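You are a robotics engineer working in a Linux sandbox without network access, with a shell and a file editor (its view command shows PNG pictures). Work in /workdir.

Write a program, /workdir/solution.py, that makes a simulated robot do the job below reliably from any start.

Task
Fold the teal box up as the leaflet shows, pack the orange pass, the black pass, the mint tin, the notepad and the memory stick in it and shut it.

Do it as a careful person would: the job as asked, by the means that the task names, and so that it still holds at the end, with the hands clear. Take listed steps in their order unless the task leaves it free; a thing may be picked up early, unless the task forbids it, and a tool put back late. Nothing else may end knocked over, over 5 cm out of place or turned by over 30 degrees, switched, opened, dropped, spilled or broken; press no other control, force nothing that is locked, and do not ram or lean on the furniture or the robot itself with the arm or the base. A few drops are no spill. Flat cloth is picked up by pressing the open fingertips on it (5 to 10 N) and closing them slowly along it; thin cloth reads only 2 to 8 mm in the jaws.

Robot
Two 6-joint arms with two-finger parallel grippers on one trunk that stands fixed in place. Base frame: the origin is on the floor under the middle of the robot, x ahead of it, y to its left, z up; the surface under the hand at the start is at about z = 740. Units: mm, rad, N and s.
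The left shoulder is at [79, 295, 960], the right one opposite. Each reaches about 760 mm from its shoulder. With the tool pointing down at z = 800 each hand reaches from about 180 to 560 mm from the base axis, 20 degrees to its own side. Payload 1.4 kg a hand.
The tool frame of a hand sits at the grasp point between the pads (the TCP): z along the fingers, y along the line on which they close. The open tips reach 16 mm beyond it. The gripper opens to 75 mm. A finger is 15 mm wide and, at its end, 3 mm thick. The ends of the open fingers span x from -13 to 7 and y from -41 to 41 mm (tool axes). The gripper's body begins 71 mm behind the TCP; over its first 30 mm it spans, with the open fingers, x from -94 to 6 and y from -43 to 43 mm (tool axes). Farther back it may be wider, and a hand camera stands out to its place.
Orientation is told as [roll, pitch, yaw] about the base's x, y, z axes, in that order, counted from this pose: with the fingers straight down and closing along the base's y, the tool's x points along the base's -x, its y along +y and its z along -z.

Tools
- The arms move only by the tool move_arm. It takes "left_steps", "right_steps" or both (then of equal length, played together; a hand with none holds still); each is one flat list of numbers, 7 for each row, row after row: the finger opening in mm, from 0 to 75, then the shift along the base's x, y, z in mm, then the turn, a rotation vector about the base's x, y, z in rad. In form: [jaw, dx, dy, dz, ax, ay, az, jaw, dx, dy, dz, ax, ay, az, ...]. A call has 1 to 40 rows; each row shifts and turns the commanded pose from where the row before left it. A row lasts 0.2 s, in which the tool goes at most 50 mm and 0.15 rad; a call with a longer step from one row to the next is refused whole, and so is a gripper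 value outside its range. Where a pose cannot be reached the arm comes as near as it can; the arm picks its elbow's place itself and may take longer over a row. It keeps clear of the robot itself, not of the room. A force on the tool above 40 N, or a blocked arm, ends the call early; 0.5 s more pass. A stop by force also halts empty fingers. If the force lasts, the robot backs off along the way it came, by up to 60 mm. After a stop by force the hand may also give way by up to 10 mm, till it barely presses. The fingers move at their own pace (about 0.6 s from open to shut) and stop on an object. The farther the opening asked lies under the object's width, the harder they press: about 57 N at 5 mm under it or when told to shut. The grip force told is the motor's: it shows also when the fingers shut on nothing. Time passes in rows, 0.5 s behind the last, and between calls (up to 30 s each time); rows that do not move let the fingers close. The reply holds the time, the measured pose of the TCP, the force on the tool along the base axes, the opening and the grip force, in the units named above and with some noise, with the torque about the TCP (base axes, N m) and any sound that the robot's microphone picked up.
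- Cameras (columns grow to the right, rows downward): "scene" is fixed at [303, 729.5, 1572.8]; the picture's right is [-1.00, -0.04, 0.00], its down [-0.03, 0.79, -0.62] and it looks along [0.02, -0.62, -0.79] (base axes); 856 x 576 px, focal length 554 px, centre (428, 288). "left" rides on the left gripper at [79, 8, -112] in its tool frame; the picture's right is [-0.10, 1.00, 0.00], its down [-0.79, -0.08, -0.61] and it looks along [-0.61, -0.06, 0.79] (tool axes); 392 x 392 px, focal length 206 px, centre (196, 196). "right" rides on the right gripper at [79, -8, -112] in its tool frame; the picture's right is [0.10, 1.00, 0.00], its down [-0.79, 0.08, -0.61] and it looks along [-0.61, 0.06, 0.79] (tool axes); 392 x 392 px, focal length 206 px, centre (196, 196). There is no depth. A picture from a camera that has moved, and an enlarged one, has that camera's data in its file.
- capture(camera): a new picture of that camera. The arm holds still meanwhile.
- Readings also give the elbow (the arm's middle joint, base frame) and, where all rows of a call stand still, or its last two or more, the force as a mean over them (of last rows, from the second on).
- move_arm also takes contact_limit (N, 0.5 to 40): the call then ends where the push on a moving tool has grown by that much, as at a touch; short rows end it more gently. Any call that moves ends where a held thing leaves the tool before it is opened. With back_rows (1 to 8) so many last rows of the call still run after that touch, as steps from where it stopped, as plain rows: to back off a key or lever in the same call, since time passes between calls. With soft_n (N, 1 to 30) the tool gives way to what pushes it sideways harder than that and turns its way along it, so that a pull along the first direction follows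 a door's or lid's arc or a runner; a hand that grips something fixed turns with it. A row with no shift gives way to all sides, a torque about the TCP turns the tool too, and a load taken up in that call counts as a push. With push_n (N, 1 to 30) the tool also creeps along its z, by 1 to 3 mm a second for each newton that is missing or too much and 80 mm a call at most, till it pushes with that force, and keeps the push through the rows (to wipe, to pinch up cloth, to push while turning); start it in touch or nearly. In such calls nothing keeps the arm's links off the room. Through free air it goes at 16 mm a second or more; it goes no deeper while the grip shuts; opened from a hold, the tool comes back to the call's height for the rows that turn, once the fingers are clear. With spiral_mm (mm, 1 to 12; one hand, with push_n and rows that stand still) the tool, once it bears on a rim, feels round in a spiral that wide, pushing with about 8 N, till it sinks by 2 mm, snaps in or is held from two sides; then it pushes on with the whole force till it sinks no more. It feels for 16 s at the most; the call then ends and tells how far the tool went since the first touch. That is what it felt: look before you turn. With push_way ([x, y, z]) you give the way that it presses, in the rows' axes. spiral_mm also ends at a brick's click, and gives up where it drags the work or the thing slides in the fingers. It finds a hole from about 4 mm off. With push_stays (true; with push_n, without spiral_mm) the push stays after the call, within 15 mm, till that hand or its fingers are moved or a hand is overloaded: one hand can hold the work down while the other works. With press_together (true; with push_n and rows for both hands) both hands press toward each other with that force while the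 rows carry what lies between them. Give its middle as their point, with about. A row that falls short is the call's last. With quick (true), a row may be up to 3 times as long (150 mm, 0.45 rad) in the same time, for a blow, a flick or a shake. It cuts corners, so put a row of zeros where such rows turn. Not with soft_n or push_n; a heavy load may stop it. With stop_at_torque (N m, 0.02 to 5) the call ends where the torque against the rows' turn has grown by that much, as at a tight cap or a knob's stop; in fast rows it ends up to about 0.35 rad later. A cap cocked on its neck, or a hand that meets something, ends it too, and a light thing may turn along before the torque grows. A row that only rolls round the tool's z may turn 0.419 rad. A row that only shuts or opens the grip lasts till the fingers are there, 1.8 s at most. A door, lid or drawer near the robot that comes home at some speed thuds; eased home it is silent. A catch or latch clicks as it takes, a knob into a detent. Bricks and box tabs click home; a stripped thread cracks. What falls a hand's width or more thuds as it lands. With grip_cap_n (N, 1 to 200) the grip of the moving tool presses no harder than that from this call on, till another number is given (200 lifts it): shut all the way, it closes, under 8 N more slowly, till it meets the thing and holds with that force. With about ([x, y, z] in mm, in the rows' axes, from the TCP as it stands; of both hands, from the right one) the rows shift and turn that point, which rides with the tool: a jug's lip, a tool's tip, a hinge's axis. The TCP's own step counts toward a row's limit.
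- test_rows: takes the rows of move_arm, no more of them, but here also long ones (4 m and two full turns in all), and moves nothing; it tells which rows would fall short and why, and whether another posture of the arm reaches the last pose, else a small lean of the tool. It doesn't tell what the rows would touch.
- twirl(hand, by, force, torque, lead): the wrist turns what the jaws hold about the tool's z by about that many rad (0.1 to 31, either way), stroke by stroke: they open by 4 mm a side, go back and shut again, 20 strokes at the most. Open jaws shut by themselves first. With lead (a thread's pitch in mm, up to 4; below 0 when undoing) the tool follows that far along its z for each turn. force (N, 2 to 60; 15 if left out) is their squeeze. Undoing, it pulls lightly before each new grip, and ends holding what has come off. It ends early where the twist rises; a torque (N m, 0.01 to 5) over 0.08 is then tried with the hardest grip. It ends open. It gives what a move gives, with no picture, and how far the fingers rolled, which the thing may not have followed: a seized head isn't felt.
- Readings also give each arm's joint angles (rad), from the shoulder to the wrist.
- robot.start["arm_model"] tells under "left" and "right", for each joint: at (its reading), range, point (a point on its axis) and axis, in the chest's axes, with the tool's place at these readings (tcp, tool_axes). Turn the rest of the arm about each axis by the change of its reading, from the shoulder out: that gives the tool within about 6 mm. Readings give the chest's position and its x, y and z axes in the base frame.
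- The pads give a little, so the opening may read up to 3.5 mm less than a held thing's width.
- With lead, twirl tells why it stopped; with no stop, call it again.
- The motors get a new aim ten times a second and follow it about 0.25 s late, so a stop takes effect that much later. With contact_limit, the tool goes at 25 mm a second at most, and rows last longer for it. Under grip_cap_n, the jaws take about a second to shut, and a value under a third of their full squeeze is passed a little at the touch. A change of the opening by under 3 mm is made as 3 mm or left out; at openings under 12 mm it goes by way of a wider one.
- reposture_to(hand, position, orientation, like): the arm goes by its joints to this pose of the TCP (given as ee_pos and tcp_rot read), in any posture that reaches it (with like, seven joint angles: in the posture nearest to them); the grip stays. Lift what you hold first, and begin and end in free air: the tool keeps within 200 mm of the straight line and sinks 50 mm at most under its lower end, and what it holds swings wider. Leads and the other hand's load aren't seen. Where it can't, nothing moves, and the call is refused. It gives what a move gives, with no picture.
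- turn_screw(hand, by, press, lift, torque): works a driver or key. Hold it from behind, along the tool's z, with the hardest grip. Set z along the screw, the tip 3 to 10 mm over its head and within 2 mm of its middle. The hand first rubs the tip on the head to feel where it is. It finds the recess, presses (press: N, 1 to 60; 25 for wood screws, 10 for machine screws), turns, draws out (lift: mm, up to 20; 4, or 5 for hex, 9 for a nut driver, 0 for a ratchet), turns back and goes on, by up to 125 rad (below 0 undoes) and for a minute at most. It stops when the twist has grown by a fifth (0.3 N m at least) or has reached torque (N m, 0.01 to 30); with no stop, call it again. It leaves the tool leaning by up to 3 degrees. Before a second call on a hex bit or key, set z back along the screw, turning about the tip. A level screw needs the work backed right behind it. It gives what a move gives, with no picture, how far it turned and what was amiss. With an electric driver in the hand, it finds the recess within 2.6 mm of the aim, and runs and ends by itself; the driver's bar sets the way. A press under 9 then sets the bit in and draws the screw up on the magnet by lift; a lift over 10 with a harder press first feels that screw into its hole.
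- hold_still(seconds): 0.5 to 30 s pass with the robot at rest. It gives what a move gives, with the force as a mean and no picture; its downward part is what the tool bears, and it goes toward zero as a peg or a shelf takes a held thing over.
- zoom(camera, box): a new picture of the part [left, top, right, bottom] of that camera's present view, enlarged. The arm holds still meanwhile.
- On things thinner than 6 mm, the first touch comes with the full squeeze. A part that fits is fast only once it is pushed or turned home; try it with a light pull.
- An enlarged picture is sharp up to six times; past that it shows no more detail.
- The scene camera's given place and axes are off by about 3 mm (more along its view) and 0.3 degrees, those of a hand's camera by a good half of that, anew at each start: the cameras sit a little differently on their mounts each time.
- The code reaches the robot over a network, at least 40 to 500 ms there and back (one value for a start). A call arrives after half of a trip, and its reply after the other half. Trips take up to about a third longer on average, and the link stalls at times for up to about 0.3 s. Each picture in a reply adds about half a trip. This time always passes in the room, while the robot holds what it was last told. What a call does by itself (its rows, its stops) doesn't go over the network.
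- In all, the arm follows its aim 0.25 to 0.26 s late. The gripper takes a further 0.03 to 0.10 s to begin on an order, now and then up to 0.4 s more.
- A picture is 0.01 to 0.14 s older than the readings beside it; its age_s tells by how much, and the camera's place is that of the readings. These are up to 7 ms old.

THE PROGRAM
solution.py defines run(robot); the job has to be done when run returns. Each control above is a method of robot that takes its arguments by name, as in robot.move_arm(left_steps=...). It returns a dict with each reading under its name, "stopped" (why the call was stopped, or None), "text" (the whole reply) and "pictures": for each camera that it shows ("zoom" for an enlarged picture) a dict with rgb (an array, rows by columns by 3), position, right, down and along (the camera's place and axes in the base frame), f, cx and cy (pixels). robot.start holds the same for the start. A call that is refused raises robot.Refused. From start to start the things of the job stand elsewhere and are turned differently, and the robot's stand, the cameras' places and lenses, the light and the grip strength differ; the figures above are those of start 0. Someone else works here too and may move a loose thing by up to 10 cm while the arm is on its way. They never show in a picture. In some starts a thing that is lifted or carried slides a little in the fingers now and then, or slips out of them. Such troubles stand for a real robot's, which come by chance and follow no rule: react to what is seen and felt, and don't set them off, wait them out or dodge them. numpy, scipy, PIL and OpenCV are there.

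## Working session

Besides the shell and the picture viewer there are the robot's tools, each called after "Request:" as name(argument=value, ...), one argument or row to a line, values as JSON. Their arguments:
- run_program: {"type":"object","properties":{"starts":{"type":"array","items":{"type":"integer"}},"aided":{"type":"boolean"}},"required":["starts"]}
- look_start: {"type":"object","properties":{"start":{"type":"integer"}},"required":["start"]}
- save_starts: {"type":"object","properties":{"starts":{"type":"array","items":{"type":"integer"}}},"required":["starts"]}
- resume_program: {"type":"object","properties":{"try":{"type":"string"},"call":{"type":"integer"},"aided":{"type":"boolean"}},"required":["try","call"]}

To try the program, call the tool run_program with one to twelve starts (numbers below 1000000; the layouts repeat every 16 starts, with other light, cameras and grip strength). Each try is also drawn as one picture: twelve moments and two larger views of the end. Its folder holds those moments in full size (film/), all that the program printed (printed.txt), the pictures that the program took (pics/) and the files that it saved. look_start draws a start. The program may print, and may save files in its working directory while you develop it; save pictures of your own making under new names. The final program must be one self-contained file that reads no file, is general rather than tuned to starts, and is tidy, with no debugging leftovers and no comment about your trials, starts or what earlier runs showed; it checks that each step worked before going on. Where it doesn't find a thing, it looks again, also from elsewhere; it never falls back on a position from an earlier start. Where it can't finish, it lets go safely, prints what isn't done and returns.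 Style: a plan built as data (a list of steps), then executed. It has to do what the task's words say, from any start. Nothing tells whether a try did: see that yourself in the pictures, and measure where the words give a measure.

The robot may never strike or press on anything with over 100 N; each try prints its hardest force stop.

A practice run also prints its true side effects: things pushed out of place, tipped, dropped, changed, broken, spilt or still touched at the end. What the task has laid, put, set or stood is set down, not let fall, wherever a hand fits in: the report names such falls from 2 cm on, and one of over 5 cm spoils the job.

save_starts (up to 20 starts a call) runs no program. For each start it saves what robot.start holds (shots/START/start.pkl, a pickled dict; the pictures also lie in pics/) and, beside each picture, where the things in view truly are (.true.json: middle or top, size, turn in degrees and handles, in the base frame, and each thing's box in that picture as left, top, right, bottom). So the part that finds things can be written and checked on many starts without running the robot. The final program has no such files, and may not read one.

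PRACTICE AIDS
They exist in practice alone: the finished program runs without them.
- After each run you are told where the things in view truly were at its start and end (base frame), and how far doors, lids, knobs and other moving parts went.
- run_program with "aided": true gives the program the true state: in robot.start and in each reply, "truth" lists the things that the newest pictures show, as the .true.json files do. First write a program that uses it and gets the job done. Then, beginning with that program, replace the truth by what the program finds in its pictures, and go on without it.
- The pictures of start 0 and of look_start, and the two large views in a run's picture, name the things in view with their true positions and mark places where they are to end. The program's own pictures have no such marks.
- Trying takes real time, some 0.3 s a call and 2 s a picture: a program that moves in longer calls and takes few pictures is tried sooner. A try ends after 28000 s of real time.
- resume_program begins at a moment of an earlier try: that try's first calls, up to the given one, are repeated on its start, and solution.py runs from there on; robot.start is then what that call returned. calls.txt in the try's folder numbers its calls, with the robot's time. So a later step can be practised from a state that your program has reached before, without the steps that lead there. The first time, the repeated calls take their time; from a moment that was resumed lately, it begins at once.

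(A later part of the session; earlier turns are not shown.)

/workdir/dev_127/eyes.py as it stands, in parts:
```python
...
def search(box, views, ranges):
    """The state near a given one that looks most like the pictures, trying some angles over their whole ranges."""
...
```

View /tmp/a.png

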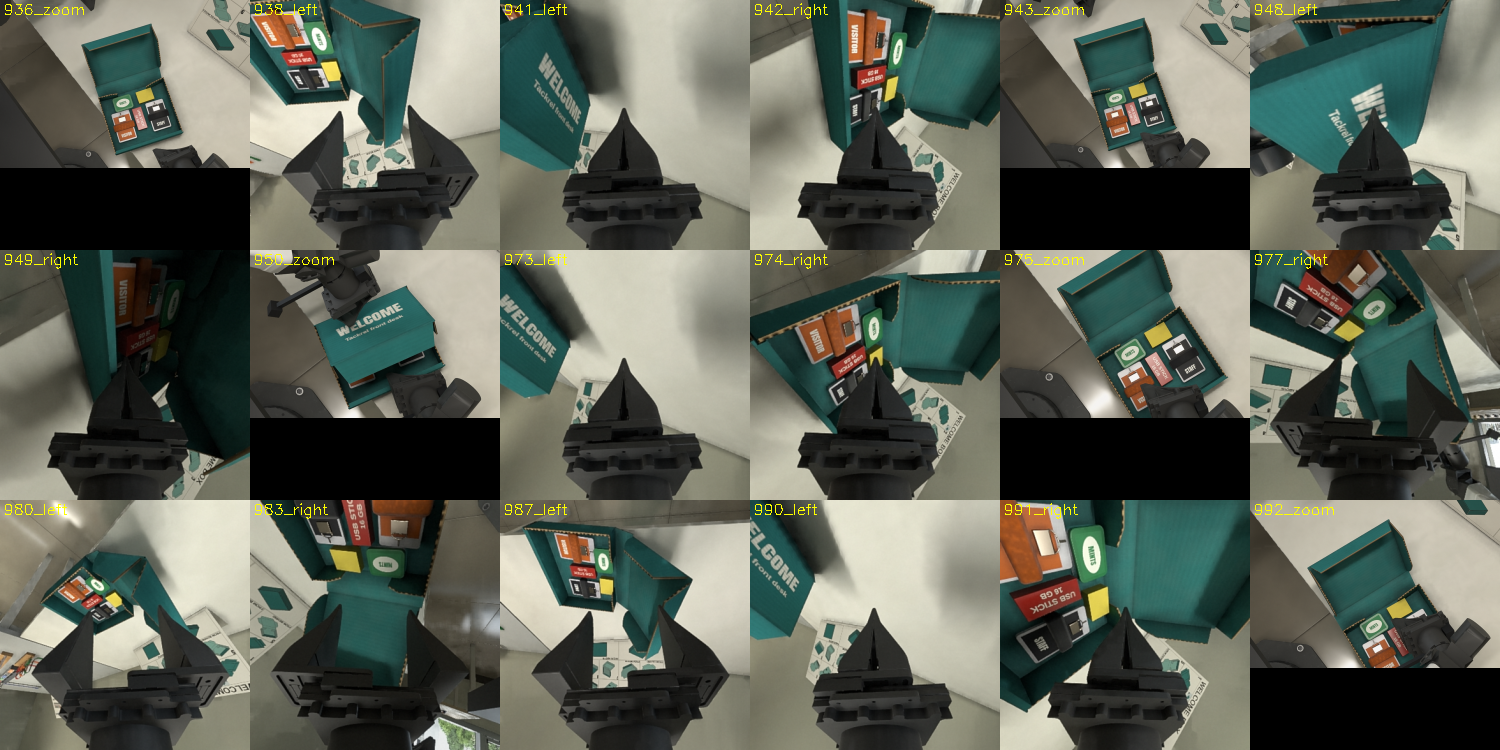

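```bash
cd /workdir
cd dev; sed -n 118,190p look.py; sed -n 1,214p eyes.py
```

```text
            box = self.room.box
            for hand in HANDS:
                yield self.visit(hand, box.frame[:3, 3], 280)
            for (x, y), (hand, arm) in grid([(560, 400), (330, 420), (560, 120), (280, 120), (450, 600)], self.hands.arm.items()):
                yield self.visit(hand, vec(x, y * arm.side, TABLE), 330)

        for view in pictures():
            names = [name for name in names if not self.spot(name, view, misses=misses)]
            if not names:
                return
        raise Trouble(f"the {' and the '.join(names)} can't be found")

    def inspect(self, name):
        """Finds a thing, and makes sure of it by a close look."""
        misses = []
        for _ in range(6):
            likeness = 0
            for swing in (0, 40, -40):
                place = self.room.things[name][:3, 3]
                if likeness <= 0.78 and (likeness or misses or not swing):
                    likeness = self.spot(name, self.visit(nearer(place), place, 200, swing), likeness or 0.68) or likeness
            if likeness:
                return
            misses.append(self.room.things[name])
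            self.seek([name], misses[1:])
        raise Trouble(f"the {name} can't be made out")

    def see(self, ranges=None, visits=4):
        """Brings the box up to date. Ranges are the limits of the angles that may have changed much."""
        ranges, box = ranges or {}, self.room.box
        loose = [name for names in ranges for name in np.atleast_1d(names)]
        fast = {"back wall", "lid", *["front wall"] * int(box.angles["front wall"] < 3)} - set(loose) | set(LATCHED if box.latched else ())
        spread = np.r_[25, 25, 8, [0.2 if name in fast else 25 if name in loose else 1.5 if abs(box.angles[name]) < 3 else 3 for name in NAMES[1:]]]
        near = [hand for hand, arm in self.body.arm.items() if distance(arm.goal, self.hands.park[hand]) > 50]
        views = [self.take(camera, box.corners()) for camera in near + ["scene"]]
        for visit in range(visits + 1):
            found, covariance, corrections, sought, seen = fit(search(box, views, ranges), box, spread, views)
            unsure = [names for names in ranges if not settled(found, np.atleast_1d(names), covariance, sought, seen)]
            lost = seen.sum() < max(40, 0.5 * sought.sum())
            saw(found, views, ranges, covariance, corrections, sought, seen)  # DEV
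            self.room.box = found
            if visit == visits or not lost and (not unsure or visit >= 2):
                break
            panel = "floor" if lost else np.atleast_1d(unsure[0])[-1]
            target = found.corners()[NAMES.index(panel)].mean(0)
            view = self.visit((nearer(target), OTHER[nearer(target)])[visit % 2], target, 290 if lost else 210, 40 * (visit // 2))
            views += [view] * bool(view)
        self.off |= {view.camera: inv(correction) for view, correction in zip(views, corrections)}

    def move_for(self, hand, planned=HOME):
        """What takes strokes from where they were planned to the box, as this hand has to aim at it."""
        return self.off[hand] @ self.room.box.frame @ inv(planned)


def settled(box, names, covariance, sought, seen):
    """Whether the pictures tell well enough how far these creases are folded together."""
    pick = np.isin(NAMES, names)
    weights, angle = np.r_[0, 0, pick], sum(box.angles[name] for name in names)
    matters = 1 if "ear" in names[0] or angle > 40 else 0.5
    return np.sqrt(weights @ covariance @ weights) * matters < 3.5 and seen[pick].sum() >= 0.4 * sought[pick].sum()


def bearing(arm, point):
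    return np.degrees(np.arctan2(point[1] - 300 * arm.side, point[0] - 60))


def stretch(frame):
    """How far a place lies from the nearer shoulder."""
    return np.hypot(frame[0, 3] - 60, abs(frame[1, 3]) - 300)


def nearer(point):
    return "left" if point[1] > 0 else "right"

# ---------------------------------------------------------------- seeing the box in any state

def edge_marks(spacing=6.0):
    """Points on the panels' edges: the panel, the point and the outward normal in its axes, and whether the edge is cut."""
    flat, marks = Box(np.eye(4)), []
    for k, (name, (parent, _, _, outline)) in enumerate(PANELS.items()):
        children = [j for j, panel in enumerate(PANELS.values()) if panel[0] == name]
        corners = np.c_[outline, np.zeros(len(outline))]
        for a, b in zip(corners, np.roll(corners, -1, 0)):
            length, out = np.linalg.norm(b - a), np.cross(UP, unit(b - a))
            for p in a + np.outer(np.linspace(4, length - 4, int(length / spacing)), unit(b - a)):
                shared = (flat.distances(put(flat.poses[name], p))[children] < 0.1).any()
                on_tab = name == "inner wall" and p[0] > 50 and 38 < abs(p[1]) < 79
                if length > 8 and not shared and not on_tab:
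                    marks.append((k, p, out, parent is None or p[0] > 0.01))
    return [np.array(column) for column in zip(*marks)]


def lineage(name):
    return [name] + lineage(PANELS[name][0]) if name else []


MARK_PANEL, MARK_POINT, MARK_OUT, MARK_CUT = edge_marks()
CARRIES = np.array([[crease in lineage(name) for crease in NAMES[1:]] for name in NAMES])


def placed_marks(box):
    """The edge marks and their outward normals in the room."""
    r = box.stack[MARK_PANEL, :3, :3]
    return np.einsum("njk,nk->nj", r, MARK_POINT) + box.stack[MARK_PANEL, :3, 3], np.einsum("njk,nk->nj", r, MARK_OUT)


def silhouette(box, view, camera, scale=1, some=True):
    mask = np.zeros(view.teal[::scale, ::scale].shape, np.uint8)
    corners = put(inv(camera), box.corners())
    px = (view.project(corners, np.eye(4)) * 16 / scale).astype(np.int32)
    for polygon in px[(corners[..., 2].min(1) > 5) & some]:
        cv2.fillConvexPoly(mask, cv2.convexHull(polygon), 1, shift=4)
    return mask


def in_sight(box, points, own, eye):
    """Whether the eye sees each point past all panels but its own."""
    local = box.local(np.r_[points, [eye]])
    start, way = local[:-1], local[-1] - local[:-1]
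    t = -start[..., 2] / np.where(np.abs(way[..., 2]) < 1e-6, 1e-6, way[..., 2])
    hit = start[..., :2] + t[..., None] * way[..., :2]
    blocked = (t > 0) & (t < 1) & ((hit > BOUNDS[:, 0, :2]) & (hit < BOUNDS[:, 1, :2])).all(-1)
    blocked[np.arange(len(points)), own] = False
    return ~blocked.any(1)


class Edges:
    """The box's edge marks as one camera sees them."""

    def __init__(self, box, view, camera):
        self.box, self.view, self.camera = box, view, camera
        self.points, self.out = placed_marks(box)
        self.normal = box.stack[MARK_PANEL, :3, 2]
        self.ray = unit(camera[:3, 3] - self.points)
        self.px = view.project(self.points, camera)
        self.seen = view.inside(self.px, 5) & (sample(view.hidden, self.px) < 0.1)
        rims = np.flatnonzero(self.seen & MARK_CUT & (self.points[:, 2] > TABLE + 9) & (dot(self.out, self.ray) > 0.45))
        self.rims = rims[in_sight(box, self.points[rims], MARK_PANEL[rims], camera[:3, 3])]

    def match(self, reach):
        """Finds the outline and the brown rims near where they should be: marks, points, pixels, normals, marks looked for."""
        view, along = self.view, np.cross(self.normal, self.out)
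        tangent = view.project(self.points + along, self.camera) - self.px
        n = unit(tangent[:, ::-1] * (1, -1))
        across = unit(np.cross(along, self.ray))
        size = dot(view.project(self.points + across, self.camera) - self.px, n)
        mask = silhouette(self.box, view, self.camera)
        behind, before = (sample(mask, self.px + side * n * (3 + 2 * np.abs(size))[:, None]) for side in (-1, 1))
        side = np.where(behind > before, 1, -1)
        n, across = n * side[:, None], across * (side * np.sign(size))[:, None]
        outline = np.flatnonzero(self.seen & (np.abs(behind - before) > 0.9) & (~MARK_CUT | (dot(across, self.out) > 0.1))
                                 & (sample(mask, self.px + n * (1.5 + 1.2 * np.abs(size))[:, None]) < 0.5))
        rims = self.rims[(behind * before)[self.rims] > 0.9]
        face = np.where(MARK_CUT[:, None], self.normal * np.sign(dot(self.normal, self.ray))[:, None], across)
        reach = round(max(2.5, reach * np.median(np.r_[np.abs(size[outline]), 1])))
        i, ends = teal_ends(view, self.px[outline] + n[outline] * np.abs(size[outline, None]), n[outline], reach)
        j, lines = brown_lines(view, self.px[rims], n[rims], tangent[rims], reach)
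        marks = np.r_[outline[i], rims[j]]
        points = np.r_[(self.points + face * CARD / 2)[outline[i]], self.points[rims[j]]]
        return marks, points, np.r_[ends, lines], n[marks], np.r_[outline, rims]


def teal_ends(view, px, n, reach):
    """Where the teal gives way to something lighter along each normal: which were found, and their pixels."""
    steps = np.arange(-reach - 4, reach + 4.01, 0.5)
    lines = px[:, None] + steps[:, None] * n[:, None]
    tint, teal, warmth, shown = (sliding_window_view(values, 17, 1) for values in (
        sample(view.tint, lines), sample(view.teal, lines) > 0.5, sample(view.warmth, lines), view.inside(lines) & (sample(view.hidden, lines) < 0.5)))
    ends = teal[..., 3:9].all(-1) & ~teal[..., 9:].any(-1) & shown.all(-1) & (warmth[..., 12:].mean(-1) > 0.36)
    found = np.flatnonzero(ends.any(1))
    k = np.where(ends, np.abs(steps[8:-8]), np.inf)[found].argmin(1)
    high, low = tint[found, k, 1:5].mean(1, keepdims=True), tint[found, k, 14:].mean(1, keepdims=True).clip(0)
    share = np.clip((tint[found, k, 3:14] - low) / np.maximum(high - low, 1), 0, 1).sum(1)
    return found, px[found] + n[found] * (steps[k + 3] - 0.25 + 0.5 * share)[:, None]


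def brown_lines(view, px, n, tangent, reach):
    """Where a brown line on teal crosses each normal: which were found, and their pixels."""
    steps = np.arange(-reach - 3, reach + 3.01, 0.5)
    lines = px[:, None] + steps[:, None] * n[:, None]
    ridge = sliding_window_view(np.mean([sample(view.ridge, lines + mm * tangent[:, None]) for mm in (-3, -1, 1, 3)], 0), 13, 1)
    k = (ridge[..., 3:10].mean(-1) * (1 - 0.3 * np.abs(steps[6:-6]) / reach)).argmax(1)
    ridge = ridge[np.arange(len(k)), k]
    found = np.flatnonzero((ridge[:, 4:9].max(1) > 0.08) & (k > 0) & (k < len(steps) - 13))
    middle = (ridge[found] ** 2 @ np.arange(13) / 2) / (ridge[found] ** 2).sum(1)
    return found, px[found] + n[found] * (steps[k[found]] + middle)[:, None]


def prepare(view, arms, box):
    """Marks in a picture where the arms may be, and what speaks for and against the box."""
    for centres in arms:
        local = put(inv(view.pose), centres)
        for part in PARTS:
            part = [k for k in part if local[k, 2] > 20]
            if part:
                cloud = local[part, None] + (RADII[part] + 4 + local[part, 2] / 80)[:, None, None] * SPIKES
                cv2.fillConvexPoly(view.hidden, cv2.convexHull(view.project(cloud.reshape(-1, 3), np.eye(4)).astype(np.int32)), 1)
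    kernel = cv2.getStructuringElement(cv2.MORPH_ELLIPSE, (11, 11))
    solid = cv2.morphologyEx(view.teal, cv2.MORPH_CLOSE, kernel)
    view.ridge = cv2.morphologyEx(view.warmth, cv2.MORPH_TOPHAT, kernel) * solid
    for slot in put(box.frame, SLOTS) if box.angles["front wall"] < 75 else ():
        if in_sight(box, slot, 0, view.pose[:3, 3]).any() and put(inv(view.pose), slot)[:, 2].min() > 20:
            cv2.fillConvexPoly(view.ridge, cv2.convexHull(view.project(slot).astype(np.int32)), 0)
    view.near_ridge = cv2.GaussianBlur(cv2.dilate(np.clip(view.ridge / 0.12 - 0.4, 0, 1), np.ones((5, 5))), (0, 0), 2)
    view.vote = (solid - (1 - solid) * (1 - view.hidden) * np.clip(view.red / 50 - 0.4, 0, 1))[::2, ::2].copy()


SLOTS = [grid((side * 35, side * 82), (-91, -79), [CARD]) for side in (-1, 1)]
SPIKES = unit(np.array([p for p in grid(*[(-1, 0, 1)] * 3) if any(p)], float))
_F = len(FINGER_BALLS)
PARTS = [range(_F), range(_F, FINGERS), range(FINGERS, FINGERS + 12), range(FINGERS + 12, FINGERS + 16), range(FINGERS + 16, FINGERS + 20),
         range(FINGERS + 20, FINGERS + 22), range(FINGERS + 21, FINGERS + 28)]


def likeness(box, views):
    """How well a state of the box explains the pictures (about mm2 of card)."""
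    total = 0.0
    for view in views:
        edges = Edges(box, view, view.pose)
        total += (view.vote * silhouette(box, view, view.pose, 2)).sum() * view.grain
        total += 40 * (sample(view.near_ridge, edges.px[edges.rims]) - 0.3).sum()
    return total


def varied(box, change):
    """The box with its place, its yaw and its angles changed (mm and degrees)."""
    frame = flat_pose(*(box.frame[:2, 3] + change[:2]), yaw_of(box.frame) + np.radians(change[2]))
    return Box(frame, {name: box.angles[name] + d for name, d in zip(NAMES[1:], change[3:])})


def search(box, views, ranges):
    """The state near a given one that looks most like the pictures, trying some angles over their whole ranges."""
    for view in views:
        view.grain = (2 * np.linalg.norm(view.pose[:3, 3] - box.frame[:3, 3]) / view.f) ** 2
    best = (likeness(box, views), box)
    better = lambda states: max([best] + [(likeness(state, views), state) for state in states], key=score_of)
    for step in (10, 4, 2):
        for _ in range(20):
            last, best = best, better(varied(best[1], side * step * way) for way in np.eye(3, 17) * [[1], [1], [0.3]] for side in (-1, 1))
            if best is last:
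                break
        for names, (low, high) in ranges.items():
            names = np.atleast_1d(names)
            best = better(best[1].folded(dict.fromkeys(names, angle / len(names))) for angle in np.arange(low, high + 1, 3 + step / 2))
    return best[1]


def correction(view, errors):
    return pose(errors[:3]) @ turn(view.pivot, errors[3:], 1)


def fit(start, expected, spread, views):
    """Fits the box, and small errors of the cameras, to the edges. Returns the box, its covariance, the cameras' corrections, and the marks sought and found."""
    loose = np.concatenate([spread, *[view.spread for view in views]])
    x = np.zeros(len(loose))
    x[:17] = np.r_[start.frame[:2, 3] - expected.frame[:2, 3], np.degrees(wrap(yaw_of(start.frame) - yaw_of(expected.frame))),
                   [start.angles[name] - expected.angles[name] for name in NAMES[1:]]]
    for reach in (12, 8, 5, 4, 3):
        box = varied(expected, x[:17])
        creases = np.array([box.creases[name] for name in NAMES[1:]])
        rows, offs, found, sought = [], [], [], []
        for k, view in enumerate(views):
            own = slice(17 + 6 * k, 23 + 6 * k)
            camera = correction(view, x[own]) @ view.pose
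            marks, points, px, n, wanted = Edges(box, view, camera).match(reach)
            local = put(inv(camera), points)
            pull = np.c_[n, -dot(n, local[:, :2]) / local[:, 2]] * view.f / local[:, 2:] @ camera[:3, :3].T
            row = np.zeros((len(marks), len(x)))
            row[:, :3] = np.c_[pull[:, :2], np.radians(np.cross(points - box.frame[:3, 3], pull)[:, 2])]
            row[:, 3:17] = np.radians(dot(np.cross(points[:, None] - creases[:, :3, 3], creases[:, :3, 1]), pull[:, None])) * CARRIES[MARK_PANEL[marks]]
            row[:, own] = -np.c_[pull, np.cross(points - view.pivot, pull)]
            noise = np.hypot(0.5, 0.5 * view.f / local[:, 2])
            rows.append(row / noise[:, None])
            offs.append(dot(px - view.project(points, camera), n) / noise)
            found.append(marks)
            sought.append(wanted)
        rows, offs, found, sought = map(np.concatenate, (rows, offs, found, sought))
        step = np.zeros(len(x))
        for _ in range(4):
            weights = 0.25 / (1 + ((offs - rows @ step) / (reach - 1)) ** 2) ** 2
            covariance = np.linalg.inv(rows.T * weights @ rows + np.diag(loose ** -2.0))
            step = covariance @ (rows.T @ (weights * offs) - x / loose ** 2)
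        x += step
    good = np.abs(offs - rows @ step) < 2
    count = lambda marks: np.bincount(MARK_PANEL[marks], minlength=len(NAMES))
    corrections = [correction(view, errors) for view, errors in zip(views, x[17:].reshape(-1, 6))]
    return varied(expected, x[:17]), covariance[:17, :17], corrections, count(sought), count(found[good])
```

```bash
cd /workdir/dev; cat harness.py | cut -c1-220; cat res.py exp.py; grep -n "STEP 2[0-6]\|STEP 37\|bend\|stood\|swing" ../runs/113_start388/log.txt | tail -22 | cut -c1-200
```

```text
SetBack=PressHome

import pickle, os, sys, time, traceback
np.set_printoptions(precision=1, suppress=True, linewidth=220)
SHORT={'left side':'Ls','right side':'Rs','left front ear':'Lf','right front ear':'Rf','left back ear':'Lb','right back ear':'Rb','front wall':'F','wall top':'T','inner wall':'I','back wall':'B','lid':'Lid','left lid win
class Spy:
    """dev wrapper: counts calls, logs"""
    def __init__(self, robot, n=0):
        self.r=robot; self.n=n; self.start=robot.start; self.Refused=robot.Refused; self.truth=robot.start.get('truth'); self.log=[]
    def __getattr__(self, name):
        def call(**kw):
            self.n+=1
            r=getattr(self.r,name)(**kw)
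            self.truth=r.get('truth',self.truth)
            self.log.append((self.n,name,kw,{k:v for k,v in r.items() if k!='pictures'}))
            for k,p in r.get('pictures',{}).items():
                self.last=p
            return r
        return call
    def __getstate__(self): return {}
    def __setstate__(self,s): pass
SPY=None
LOG=None
def say(*a):
    print(f'[{SPY.n}]',*a,file=LOG,flush=True)
def tstate():
    if not SPY.truth: return ''
    T={t['name']:t for t in SPY.truth}; b=T.get('teal box')
    return (f"box {b['centre']} y{b['yaw']:.0f} t{b['tilt']} " if b else '')+' '.join(f"{s}{T['teal box '+n]['now']:.0f}" for n,s in SHORT.items() if 'teal box '+n in T)
import types
def _mod():
    m=types.ModuleType('solmod'); sys.modules['solmod']=m
    for n,c in list(globals().items()):
        if isinstance(c,type) and c.__module__ in ('<run_path>','solution','solmod','__main__'): c.__module__='solmod'; setattr(m,n,c)
def checkpoint(name,state):
    pickle.dump((SPY.n,state),open(f'ck_{name}.pkl','wb')); say('CHECKPOINT',name)
def begin(robot,resume=None):
    global SPY,LOG
    LOG=open('log.txt','w'); _mod()
    SPY=Spy(robot)
    if resume:
        SPY.n,state=pickle.load(open('/workdir/runs/'+resume,'rb'))
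        return state
def true_box(truth,box):
    T={t['name']:t for t in truth}
    ang={n:T['teal box '+n]['now'] for n in NAMES if 'teal box '+n in T}
    box=box.folded(ang)
    if 'teal box lid' in T and 'teal box back wall' not in T:
        box=box.folded({'back wall':np.degrees(np.arcsin(np.clip((T['teal box lid']['pivot'][2]-741.5)/52.8,-1,1)))})
    local=Box(np.eye(4),box.angles)
    A=[local.creases[n][:2,3] for n in ang]; B=[T['teal box '+n]['pivot'][:2] for n in ang]
    if 'teal box' in T: A.append((0,0)); B.append(T['teal box']['centre'][:2])
    A,B=np.array(A),np.array(B); frame=box.frame
    if len(A)>2:
        a,b=A-A.mean(0),B-B.mean(0)
        yaw=np.arctan2((a[:,0]*b[:,1]-a[:,1]*b[:,0]).sum(),(a*b).sum())
        frame=flat_pose(*(B.mean(0)-rot((0,0,yaw))[:2,:2]@A.mean(0)),yaw)
    return Box(frame,box.angles),ang
def run(robot):
    t=time.process_time()
    try:
        main(robot)
    except Exception:
        LOG.write(''.join(traceback.format_exc().splitlines(True)[-9:])); print('EXC')
    finally:
        say('END cpu',round(time.process_time()-t),'clock',SPY.log[-1][3].get('clock') if SPY.log else 0)
        pickle.dump(SPY.log,open('calls.pkl','wb')); [pickle.dump(VIEWS[k:k+60],open(f'views{k//60:02d}.pkl','wb')) for k in range(0,len(VIEWS),60)]; LOG.close()
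VIEWS=[]
def keep(hands,camera,view):
    picture=dict(SPY.last); picture['rgb']=cv2.imencode('.jpg',np.asarray(picture['rgb'])[...,:3],[cv2.IMWRITE_JPEG_QUALITY,95,cv2.IMWRITE_JPEG_SAMPLING_FACTOR,cv2.IMWRITE_JPEG_SAMPLING_FACTOR_444])[1]
    VIEWS.append(dict(n=SPY.n,camera=camera,picture=picture,pose=view.pose,truth=SPY.truth,frame=hands.room.box.frame,angles=hands.room.box.angles,things=dict(hands.room.things),
                      arms=[balls(a,a.now(),a.width)[0] for a in hands.arm.values()],tips={h:put(a.now(),TIP) for h,a in hands.arm.items()}))
def xyyaw(f): return np.r_[f[:2,3],np.degrees(yaw_of(f))]
WORLD=[np.eye(4)]
def world(box): WORLD[0]=box.frame@inv(true_box(SPY.truth,box)[0].frame) if SPY.truth else np.eye(4)
def tangle(name):
    T={t['name']:t for t in SPY.truth or []}
    return T.get('teal box '+name,{}).get('now')
def lstate():
    T={t['name']:t for t in SPY.truth or []}; b=T.get('teal box'); l=T.get('teal box lid')
    return (f"{b['centre'][:2]} t{b['tilt']} " if b else '')+(f"pz{l['pivot']} " if l and 'teal box back wall' not in T else '')+' '.join(f"{SHORT[n]}{T['teal box '+n]['now']:.0f}" for n in ('back wall','lid','left lid w
def ints(a): return ','.join(str(int(round(x))) for x in a)
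def saw(box,views,ranges,cov,corrections,sought,seen):
    out=[' see',''.join(v.camera[0] for v in views),f'{seen.sum()}/{sought.sum()}',ints(xyyaw(box.frame))]
    ang={}
    if SPY.truth:
        tb,ang=true_box([t for v in VIEWS[-len(views):] for t in v['truth']],box)
        out.append('e'+ints(gap(WORLD[0]@tb.frame,box.frame)[[0,1,5]]*(1,1,57)))
    out+=[v.camera[0]+ints(put(c,v.pivot)-v.pivot) for v,c in zip(views,corrections) if v.camera!='scene']
    groups=[tuple(np.atleast_1d(k)) for k in ranges]
    for g in groups+[g for g in [(n,) for n in NAMES[1:] if n not in FRONT[1:]]+[FRONT[1:]] if g not in groups]:
        w=np.r_[0,0,np.isin(NAMES,g)]; a=sum(box.angles[n] for n in g); t=sum(ang[n] for n in g) if all(n in ang for n in g) else None
        if g in groups or t is not None and abs(t-a)>5: out.append(f"{SHORT[g[0]]}{a:.0f}~{np.sqrt(w@cov@w):.0f}"+(f"({t:.0f})" if t is not None else '')+('!' if t is not None and abs(t-a)>8 else ''))
    say(*out)
def spotted(name,view,s,frame):
    T={t['name']:t for t in SPY.truth or []}.get(name)
    if frame is not None and s>.5: say('  spot',name[:3],view.camera[0],round(s,2),ints(xyyaw(frame)),'e'+ints((inv(WORLD[0])@frame)[:2,3]-T['centre'][:2])+f" z{T['centre'][2]:.0f}" if T else '')
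STOP=[None]
def stage(job,plan):
    k=len(PLAN)-len(plan); pickle.dump((SPY.n,(job,plan,WORLD[0])),open(f'ck_{k}.pkl','wb'))
    say('STEP',k,type(plan[0]).__name__,plan[0].name,'t',round(job.body.reply['clock']),'cpu',round(time.process_time()))
    return k==STOP[0]
import sys,re,os,glob
# python res.py [RUN K] [stop=K]
a=[x for x in sys.argv[1:] if '=' not in x]; stop=[x[5:] for x in sys.argv[1:] if 'stop=' in x]; call=[x[5:] for x in sys.argv[1:] if 'call=' in x]
s=open('/workdir/dev/exp.py').read()
s=re.sub(r'RESUME=.*',f"RESUME={(a[0],int(a[1])) if a else None}; STOP[0]={stop[0] if stop else None}; CALL={call[0] if call else None}",s,count=1)
open('/workdir/dev/exp.py','w').write(s); os.system('sh /workdir/dev/build.sh')
if a: os.system(f"grep 'STEP {a[1]} ' /workdir/runs/{a[0]}/log.txt")

RESUME=('111_start359', 38); STOP[0]=None; CALL=None
def main(robot):
    if RESUME:
        job,_,WORLD[0]=begin(robot,f"{RESUME[0]}/ck_{RESUME[1]}.pkl"); job.body.robot=SPY; K=RESUME[1]; plan=copy.deepcopy(PLAN); job.done=plan[:K]; plan=plan[K:]
        if CALL:
            SPY.n=CALL; job.body.take(robot.start)
            for h,a in job.body.arm.items(): a.jaw=a.width; job.body.anchor(h)
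            job.body.wait(20); plan[0].check(job,{})
    else:
        begin(robot); job=Job(SPY); plan=copy.deepcopy(PLAN); job.eyes.survey()
    execute(job,plan)grep: ../runs/113_start388/log.txt: No such file or directory
```

```bash
cd /workdir; sed -n 885,925p runs/128_start436/calls.txt | awk '{printf "%s:%s:%s ", $1,$2,substr($4,1,4)}'; cat > solution.py <<'E'
def run(robot):
    print(robot.start["text"][-200:])
E
```

```text
885:1882.1:zoom 886:1885.6:move 887:1887.9:move 888:1888.9:move 889:1890.7:move 890:1891.7:move 891:1893.6:move 892:1894.6:move 893:1896.1:move 894:1897.7:move 895:1899.7:move 896:1901.6:move 897:1903.6:move 898:1905.6:move 899:1907.5:move 900:1909.5:move 901:1911.5:move 902:1913.4:move 903:1917.0:move 904:1921.0:move 905:1933.8:hold 906:1935.5:move 907:1943.4:move 908:1943.6:capt 909:1943.9:capt 910:1944.3:zoom 911:1948.7:move 912:1948.9:capt 913:1953.3:move 914:1957.1:move 915:1957.4:capt 916:1962.3:move 917:1965.9:move 918:1966.1:capt 919:1971.0:move 920:1974.9:move 921:1975.2:capt 922:1979.6:move 923:1983.4:move 924:1983.7:capt 925:1984.0:capt 
```

```bash
cd /workdir/dev; python res.py; ls ../runs/*/log.txt | sed 's/.*runs.//; s/_start.*//' | uniq -c | tail -12 | tr '\n' ' '; ls ../runs/*/views*.pkl | sed 's/.*runs.//; s/_start.*//' | uniq -c | tail -12 | tr '\n' ' '
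```

```text
     12 105       1 106      12 108      12 111      12 112      12 113       1 114       1 115       1 117       1 118       1 121       1 122      52 101      55 105       2 106      57 108      58 111      56 112      55 113       2 114       1 115       1 117       1 118       1 122 
```

Request:
run_program(
  starts=[414,436],
  aided=true,
)

```text
start 414: the program ran to its end; ended at 1656 s after 785 calls; force stops 0; side effects: none; picture: runs/129_start414/film.png
truly, at the start (base frame, mm): teal box middle [454.0, 42.0, 741.0], turned -10.0 degrees; orange pass middle [347.0, -234.0, 748.0], turned 11.0 degrees; teal box inside top [454.0, 44.0, 743.0], turned -10.0 degrees; black pass middle [705.0, -250.0, 748.0], turned 34.0 degrees; mint tin middle [535.0, 450.0, 749.0], turned -5.0 degrees; notepad middle [545.0, 578.0, 749.0], turned 167.0 degrees; memory stick middle [340.0, 483.0, 749.0], turned -162.0 degrees; teal box left front ear middle [303.0, -51.0, 741.0], turned to -0.0 degrees (shut 90.0, open 0.0); teal box left lid wing middle [374.0, 295.0, 741.0], turned to 0.0 degrees (shut 90.0, open 0.0); teal box left side middle [323.0, 65.0, 741.0], turned to 0.0 degrees (shut 90.0, open 0.0); teal box left back ear middle [343.0, 181.0, 741.0], turned to 0.0 degrees (shut 90.0, open 0.0); teal box lid middle [494.0, 270.0, 741.0], turned to 0.0 degrees (shut 90.0, open 0.0); teal box front wall middle [434.0, -74.0, 741.0], turned to -0.0 degrees (shut 90.0, open 0.0); teal box wall top middle [428.0, -104.0, 741.0], turned to -0.0 degrees (shut 90.0, open 0.0); teal box inner wall middle [423.0, -133.0, 741.0], turned to -0.0 degrees (shut 90.0, open 0.0); teal box lid flap middle [513.0, 377.0, 741.0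], turned to 0.0 degrees (shut 90.0, open 0.0)
truly, at the end (base frame, mm): teal box middle [435.0, 32.0, 741.0], turned -10.0 degrees; green lanyard head middle [350.0, -689.0, 795.0], turned -90.0 degrees; pass sleeve middle [250.0, -761.0, 784.0], turned -90.0 degrees; long lanyard rest middle [341.0, -765.0, 765.0], turned -90.0 degrees; teal box left back ear middle [375.0, 132.0, 768.0], turned to 90.4 degrees (shut 90.0, open 0.0); teal box back wall middle [451.0, 123.0, 768.0], turned to 87.8 degrees (shut 90.0, open 0.0)
truly, parts that move: teal box left front ear turns from 90 (shut) to 0 (open) degrees: -0 at the start, -78 to 142.6 on the way, 89.6 at the end; teal box left lid wing turns from 90 (shut) to 0 (open) degrees: 0 at the start, 0 to 147.8 on the way, 88.2 at the end; teal box left side turns from 90 (shut) to 0 (open) degrees: 0 at the start, 0 to 160.8 on the way, 90.6 at the end; teal box left back ear turns from 90 (shut) to 0 (open) degrees: 0 at the start, -78 to 156.2 on the way, 90.4 at the end; teal box lid turns from 90 (shut) to 0 (open) degrees: 0 at the start, -1.5 to 94.4 on the way, 94.4 at the end; teal box front wall turns from 90 (shut) to 0 (open) degrees: -0 at the start, -0.1 to 90.6 on the way, 89.5 at the end; teal box wall top turns from 90 (shut) to 0 (open) degrees: -0 at the start, -0 to 101.6 on the way, 90.5 at the end; teal box inner wall turns from 90 (shut) to 0 (open) degrees: -0 at the start, -4.3 to 109.7 on the way, 88.8 at the end

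start 436: the program ran to its end; ended at 1941 s after 909 calls; force stops 0; side effects: none; picture: runs/129_start436/film.png
truly, at the start (base frame, mm): teal box middle [522.0, -85.0, 741.0], turned 32.0 degrees; orange pass middle [418.0, -334.0, 748.0], turned 51.0 degrees; teal box inside top [521.0, -84.0, 743.0], turned 32.0 degrees; black pass middle [631.0, -383.0, 748.0], turned 0.0 degrees; mint tin middle [536.0, 287.0, 749.0], turned -44.0 degrees; notepad middle [651.0, 494.0, 749.0], turned -43.0 degrees; memory stick middle [446.0, 491.0, 749.0], turned 15.0 degrees; teal box left back ear middle [347.0, -55.0, 741.0], turned to 0.0 degrees (shut 90.0, open 0.0); teal box left side middle [408.0, -155.0, 741.0], turned to 0.0 degrees (shut 90.0, open 0.0); teal box left lid wing middle [294.0, 51.0, 741.0], turned to 0.0 degrees (shut 90.0, open 0.0); teal box left front ear middle [470.0, -255.0, 741.0], turned to -0.0 degrees (shut 90.0, open 0.0); teal box back wall middle [460.0, 16.0, 741.0], turned to -0.0 degrees (shut 90.0, open 0.0); teal box lid middle [401.0, 112.0, 741.0], turned to -0.0 degrees (shut 90.0, open 0.0); teal box front wall middle [584.0, -186.0, 741.0], turned to -0.0 degrees (shut 90.0, open 0.0); teal box wall top middle [599.0, -211.0, 741.0], turned to -0.0 degrees (shut 90.0, open 0.0); teal box inner wall middle [615.0, -236.0, 741.0], turned to -0.0 degrees (shut 90.0, open 0.0)
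truly, at the end (base frame, mm): teal box middle [486.0, -6.0, 741.0], turned 3.0 degrees; green lanyard head middle [450.0, -739.0, 795.0], turned -90.0 degrees; pass sleeve middle [350.0, -811.0, 784.0], turned -90.0 degrees
truly, parts that move: teal box left back ear turns from 90 (shut) to 0 (open) degrees: 0 at the start, -76.8 to 153.8 on the way, 90.5 at the end; teal box left side turns from 90 (shut) to 0 (open) degrees: 0 at the start, 0 to 160.4 on the way, 90.6 at the end; teal box left lid wing turns from 90 (shut) to 0 (open) degrees: 0 at the start, 0 to 150.6 on the way, 89.7 at the end; teal box left front ear turns from 90 (shut) to 0 (open) degrees: -0 at the start, -76.8 to 140.7 on the way, 89.6 at the end; teal box back wall turns from 90 (shut) to 0 (open) degrees: -0 at the start, -0.1 to 87.8 on the way, 87.8 at the end; teal box lid turns from 90 (shut) to 0 (open) degrees: -0 at the start, -1.5 to 94.4 on the way, 94.3 at the end; teal box front wall turns from 90 (shut) to 0 (open) degrees: -0 at the start, -0.1 to 90.6 on the way, 89.5 at the end; teal box wall top turns from 90 (shut) to 0 (open) degrees: -0 at the start, -0 to 104 on the way, 90.6 at the end
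```

```bash
cd /workdir/runs; sed -n '/STEP 21 /,/STEP 22 /p' 129_start414/log.txt | cut -c1-120 | head -40; grep -h swing 129_start*/log.txt; python3 - <<'E'
import glob,re,numpy as np
rows=[]
for f in sorted(glob.glob('1[012]*_start*/log.txt')):
    t=open(f).read()
    m=re.search(r'swing.*',t)
    if m and 'STEP 21' in t:
        s=re.findall(r'stood.*',t)
        rows.append((f[:12],s[-1] if s else '',m[0]))
print(len(rows)); print(rows[-1]); 
E
```

```text
[515] STEP 21 Fold left lid wing t 1058 cpu 57
[515]  settle [-1.0] [395.  60. -10.]
[515]  slide 1.0 l(0, 200, 0, 0, 0) r(55, -45, 135, 0, 0)
[525]  see lrs 379/457 389,53,-7 e-3,0,0 l-1,2,-1 r4,-2,4
[525]  settle [-0.32] l(-90, -12, -40) [395.  60. -10.]
[525]  slide 1.0 l(-60, 200, 0, 0, 0) r(-55, -45, 0, 0, 0)
[537]  see lrs 404/434 403,61,-8 e2,0,0 l0,-1,-1 r0,0,0
[537]  settle [0.97] l(90, 0, 0) 
[541]  see ls 190/222 403,60,-8 e2,-1,0 l0,-1,1
[546]   stand 1.8 58 55.9 5.5 [ 1. -3. -2.] [-1.4, 0.0, 27.5]
[548]   lift 58 55.9 47.9 G 5.5
[552]  see ls 178/211 406,59,-10 e2,0,0 l0,-1,1 Lw15~1(15)
[552]  settle [0.89] l(90, 0, 0) 
[558]   stand 2.3 57 52.7 0.0 [-3. -1. -2.] [-4.3, 0.2, 22.0]
[563]   lift 57 52.7 47.0 43.3 33.6 19.1 10.1 G 0.1
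[567]  see ls 152/205 410,57,-11 e3,-1,0 l0,0,1 Lw54~1(55)
[567]  settle [0.78] l(90, 0, 0) 
[570]   bend 15.3 147.8 G 0.3
[574]  see ls 172/232 411,52,-11 e3,-6,0 l0,1,2 Lw88~1(88)
[574] STEP 22 Fold lid flap t 1186 cpu 62
[751]   swing [401.0, 32.0] t0 pz[417.0, 121.0, 794.0] Lid54 Lw89 Rw93 Fl82 T90 [ 4.  4. -0.]
[864]   swing [421.0, -5.0] t0 pz[419.0, 86.0, 794.0] Lid54 Lw90 Rw94 Fl75 T91 [ 2.  2. -2.]
72
('129_start436', 'stood [421.0, -5.0] t0 pz[419.0, 86.0, 794.0] Lid11 Rw94 Fl75 T90 [-0. -5. -2.]', 'swing [421.0, -5.0] t0 pz[419.0, 86.0, 794.0] Lid54 Lw90 Rw94 Fl75 T91 [ 2.  2. -2.]')
```

```bash
cd /workdir/runs; python3 - <<'E'
import glob,re,numpy as np,pickle
sw=[];est=[]
for f in sorted(glob.glob('1[012]*_start*/log.txt')):
    t=open(f).read()
    m=re.search(r'swing .*Lid.*',t)
    if m and 'STEP 21' in t:
        a=t[:t.find('STEP 25')]
        r=[]
        for w in ('Lw','Rw'):
            e=re.findall(w+r'(\d+)~\d+(?:\((\d+)\))?',a)[-1]
            s=re.search(w+r'(\d+)',m[0]); st=re.search('stood.*?'+w+r'(\d+)',t)
            r+=[int(e[0]),int(e[1] or 0),int(st[1]) if st else 0,int(s[1]) if s else 0]
        sw.append(r)
sw=np.array(sw)
for k,n in enumerate('Lest Ltrue Lstood Lswing Rest Rtrue Rstood Rswing'.split()):
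    v=sw[:,k]; v=v[v>0]; print(n,len(v),dict(zip(*[x.tolist() for x in np.unique(v,return_counts=True)])))
for o in (0,4):
    ok=(sw[:,o+1]>0)&(sw[:,o+3]>0); print(np.unique(sw[ok,o+3]-sw[ok,o+1],return_counts=True))
E
cd ..; cat > solution.py <<'E'
def run(robot):
    for c in ("scene","left","right"):
        r=robot.capture(camera=c)
        print(c,[(t["name"][9:],t.get("now")) for t in r["truth"] if "now" in t])
    print({k:r[k] for k in r if "ee_pos" in k or "contact" in k})
E
```

```text
Lest 72 {87: 3, 88: 3, 89: 3, 90: 6, 91: 6, 92: 11, 93: 12, 94: 15, 95: 4, 96: 2, 97: 4, 98: 1, 99: 1, 100: 1}
Ltrue 72 {88: 3, 89: 1, 90: 5, 91: 3, 92: 7, 93: 9, 94: 12, 95: 16, 96: 12, 97: 2, 98: 2}
Lstood 38 {88: 2, 90: 12, 91: 19, 92: 1, 94: 1, 95: 2, 97: 1}
Lswing 72 {88: 1, 89: 3, 90: 21, 91: 39, 92: 2, 94: 1, 95: 2, 96: 1, 97: 2}
Rest 72 {88: 2, 89: 3, 90: 3, 91: 2, 92: 8, 93: 9, 94: 16, 95: 7, 96: 15, 97: 6, 100: 1}
Rtrue 72 {88: 1, 89: 1, 90: 3, 91: 8, 92: 15, 93: 12, 94: 19, 95: 11, 96: 1, 98: 1}
Rstood 24 {90: 3, 91: 1, 92: 5, 93: 4, 94: 6, 95: 4, 96: 1}
Rswing 65 {88: 1, 90: 6, 91: 6, 92: 12, 93: 13, 94: 16, 95: 9, 96: 1, 97: 1}
(array([-7, -6, -5, -4, -3, -2, -1,  0,  1]), array([ 2,  2, 14,  9, 13, 11,  4, 15,  2]))
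(array([-3, -1,  0,  1]), array([ 1,  5, 58,  1]))
```

Request:
resume_program(
  try="128_start436",
  call=878,
  aided=true,
)

```text
start 436: the program ran to its end; ended at 1870 s after 3 calls; force stops 1, the hardest at 40 N; side effects: none; picture: runs/130_start436/film.png
truly, at the start (base frame, mm): teal box middle [522.0, -85.0, 741.0], turned 32.0 degrees; orange pass middle [418.0, -334.0, 748.0], turned 51.0 degrees; teal box inside top [521.0, -84.0, 743.0], turned 32.0 degrees; black pass middle [631.0, -383.0, 748.0], turned 0.0 degrees; mint tin middle [536.0, 287.0, 749.0], turned -44.0 degrees; notepad middle [651.0, 494.0, 749.0], turned -43.0 degrees; memory stick middle [446.0, 491.0, 749.0], turned 15.0 degrees; teal box left back ear middle [347.0, -55.0, 741.0], turned to 0.0 degrees (shut 90.0, open 0.0); teal box left side middle [408.0, -155.0, 741.0], turned to 0.0 degrees (shut 90.0, open 0.0); teal box left lid wing middle [294.0, 51.0, 741.0], turned to 0.0 degrees (shut 90.0, open 0.0); teal box left front ear middle [470.0, -255.0, 741.0], turned to -0.0 degrees (shut 90.0, open 0.0); teal box back wall middle [460.0, 16.0, 741.0], turned to -0.0 degrees (shut 90.0, open 0.0); teal box lid middle [401.0, 112.0, 741.0], turned to -0.0 degrees (shut 90.0, open 0.0); teal box front wall middle [584.0, -186.0, 741.0], turned to -0.0 degrees (shut 90.0, open 0.0); teal box wall top middle [599.0, -211.0, 741.0], turned to -0.0 degrees (shut 90.0, open 0.0); teal box inner wall middle [615.0, -236.0, 741.0], turned to -0.0 degrees (shut 90.0, open 0.0)
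truly, at the end (base frame, mm): teal box middle [434.0, -5.0, 741.0], turned -20.0 degrees; orange pass middle [376.0, 2.0, 751.0], turned -21.0 degrees; teal box inside top [435.0, -3.0, 743.0], turned -20.0 degrees; black pass middle [483.0, -37.0, 751.0], turned -21.0 degrees; mint tin middle [418.0, 61.0, 752.0], turned -21.0 degrees; notepad middle [488.0, 37.0, 752.0], turned 161.0 degrees; memory stick middle [429.0, -10.0, 752.0], turned -111.0 degrees; teal box wall top middle [403.0, -88.0, 794.0], turned to 92.4 degrees (shut 90.0, open 0.0); teal box front wall middle [402.0, -91.0, 768.0], turned to 89.5 degrees (shut 90.0, open 0.0); teal box inner wall middle [405.0, -84.0, 768.0], turned to 86.8 degrees (shut 90.0, open 0.0); teal box lid middle [494.0, 156.0, 854.0], turned to 18.2 degrees (shut 90.0, open 0.0); teal box lid flap middle [502.0, 178.0, 944.0], turned to 78.8 degrees (shut 90.0, open 0.0); teal box right side middle [533.0, -42.0, 768.0], turned to 91.4 degrees (shut 90.0, open 0.0); teal box left side middle [334.0, 32.0, 768.0], turned to 90.5 degrees (shut 90.0, open 0.0); teal box left lid wing middle [392.0, 175.0, 867.0], turned to 91.0 degrees (shut 90.0, open 0.0); teal box right back ear middle [535.0, 47.0, 767.0], turned to 98.9 degrees (shut 90.0, open 0.0)
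truly, parts that move: teal box left back ear turns from 90 (shut) to 0 (open) degrees: 0 at the start, -76.2 to 156.1 on the way, 92.4 at the end; teal box left side turns from 90 (shut) to 0 (open) degrees: 0 at the start, 0 to 160.2 on the way, 90.5 at the end; teal box left lid wing turns from 90 (shut) to 0 (open) degrees: 0 at the start, 0 to 166.4 on the way, 91 at the end; teal box left front ear turns from 90 (shut) to 0 (open) degrees: -0 at the start, -76.2 to 139.4 on the way, 89.6 at the end; teal box back wall turns from 90 (shut) to 0 (open) degrees: -0 at the start, -0.1 to 37.7 on the way, 37.3 at the end; teal box lid turns from 90 (shut) to 0 (open) degrees: -0 at the start, -1.6 to 39.4 on the way, 18.2 at the end; teal box front wall turns from 90 (shut) to 0 (open) degrees: -0 at the start, -0.1 to 90.5 on the way, 89.5 at the end; teal box wall top turns from 90 (shut) to 0 (open) degrees: -0 at the start, -0 to 97.4 on the way, 92.4 at the end
scene [('wall top', 92.4), ('front wall', 89.5), ('inner wall', 86.8), ('lid', 18.2), ('lid flap', 78.8), ('right side', 91.4), ('left side', 90.5), ('left lid wing', 91.0), ('right back ear', 98.9)]
left [('wall top', 92.4), ('front wall', 89.5), ('inner wall', 86.8), ('lid', 18.2), ('lid flap', 78.8), ('right side', 91.4), ('left side', 90.5), ('left lid wing', 91.0), ('right back ear', 98.9)]
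right [('wall top', 92.4), ('front wall', 89.5), ('inner wall', 86.8), ('lid', 18.2), ('lid flap', 78.8), ('right side', 91.4), ('left side', 90.5), ('left lid wing', 91.0), ('right back ear', 98.9)]
{}
```

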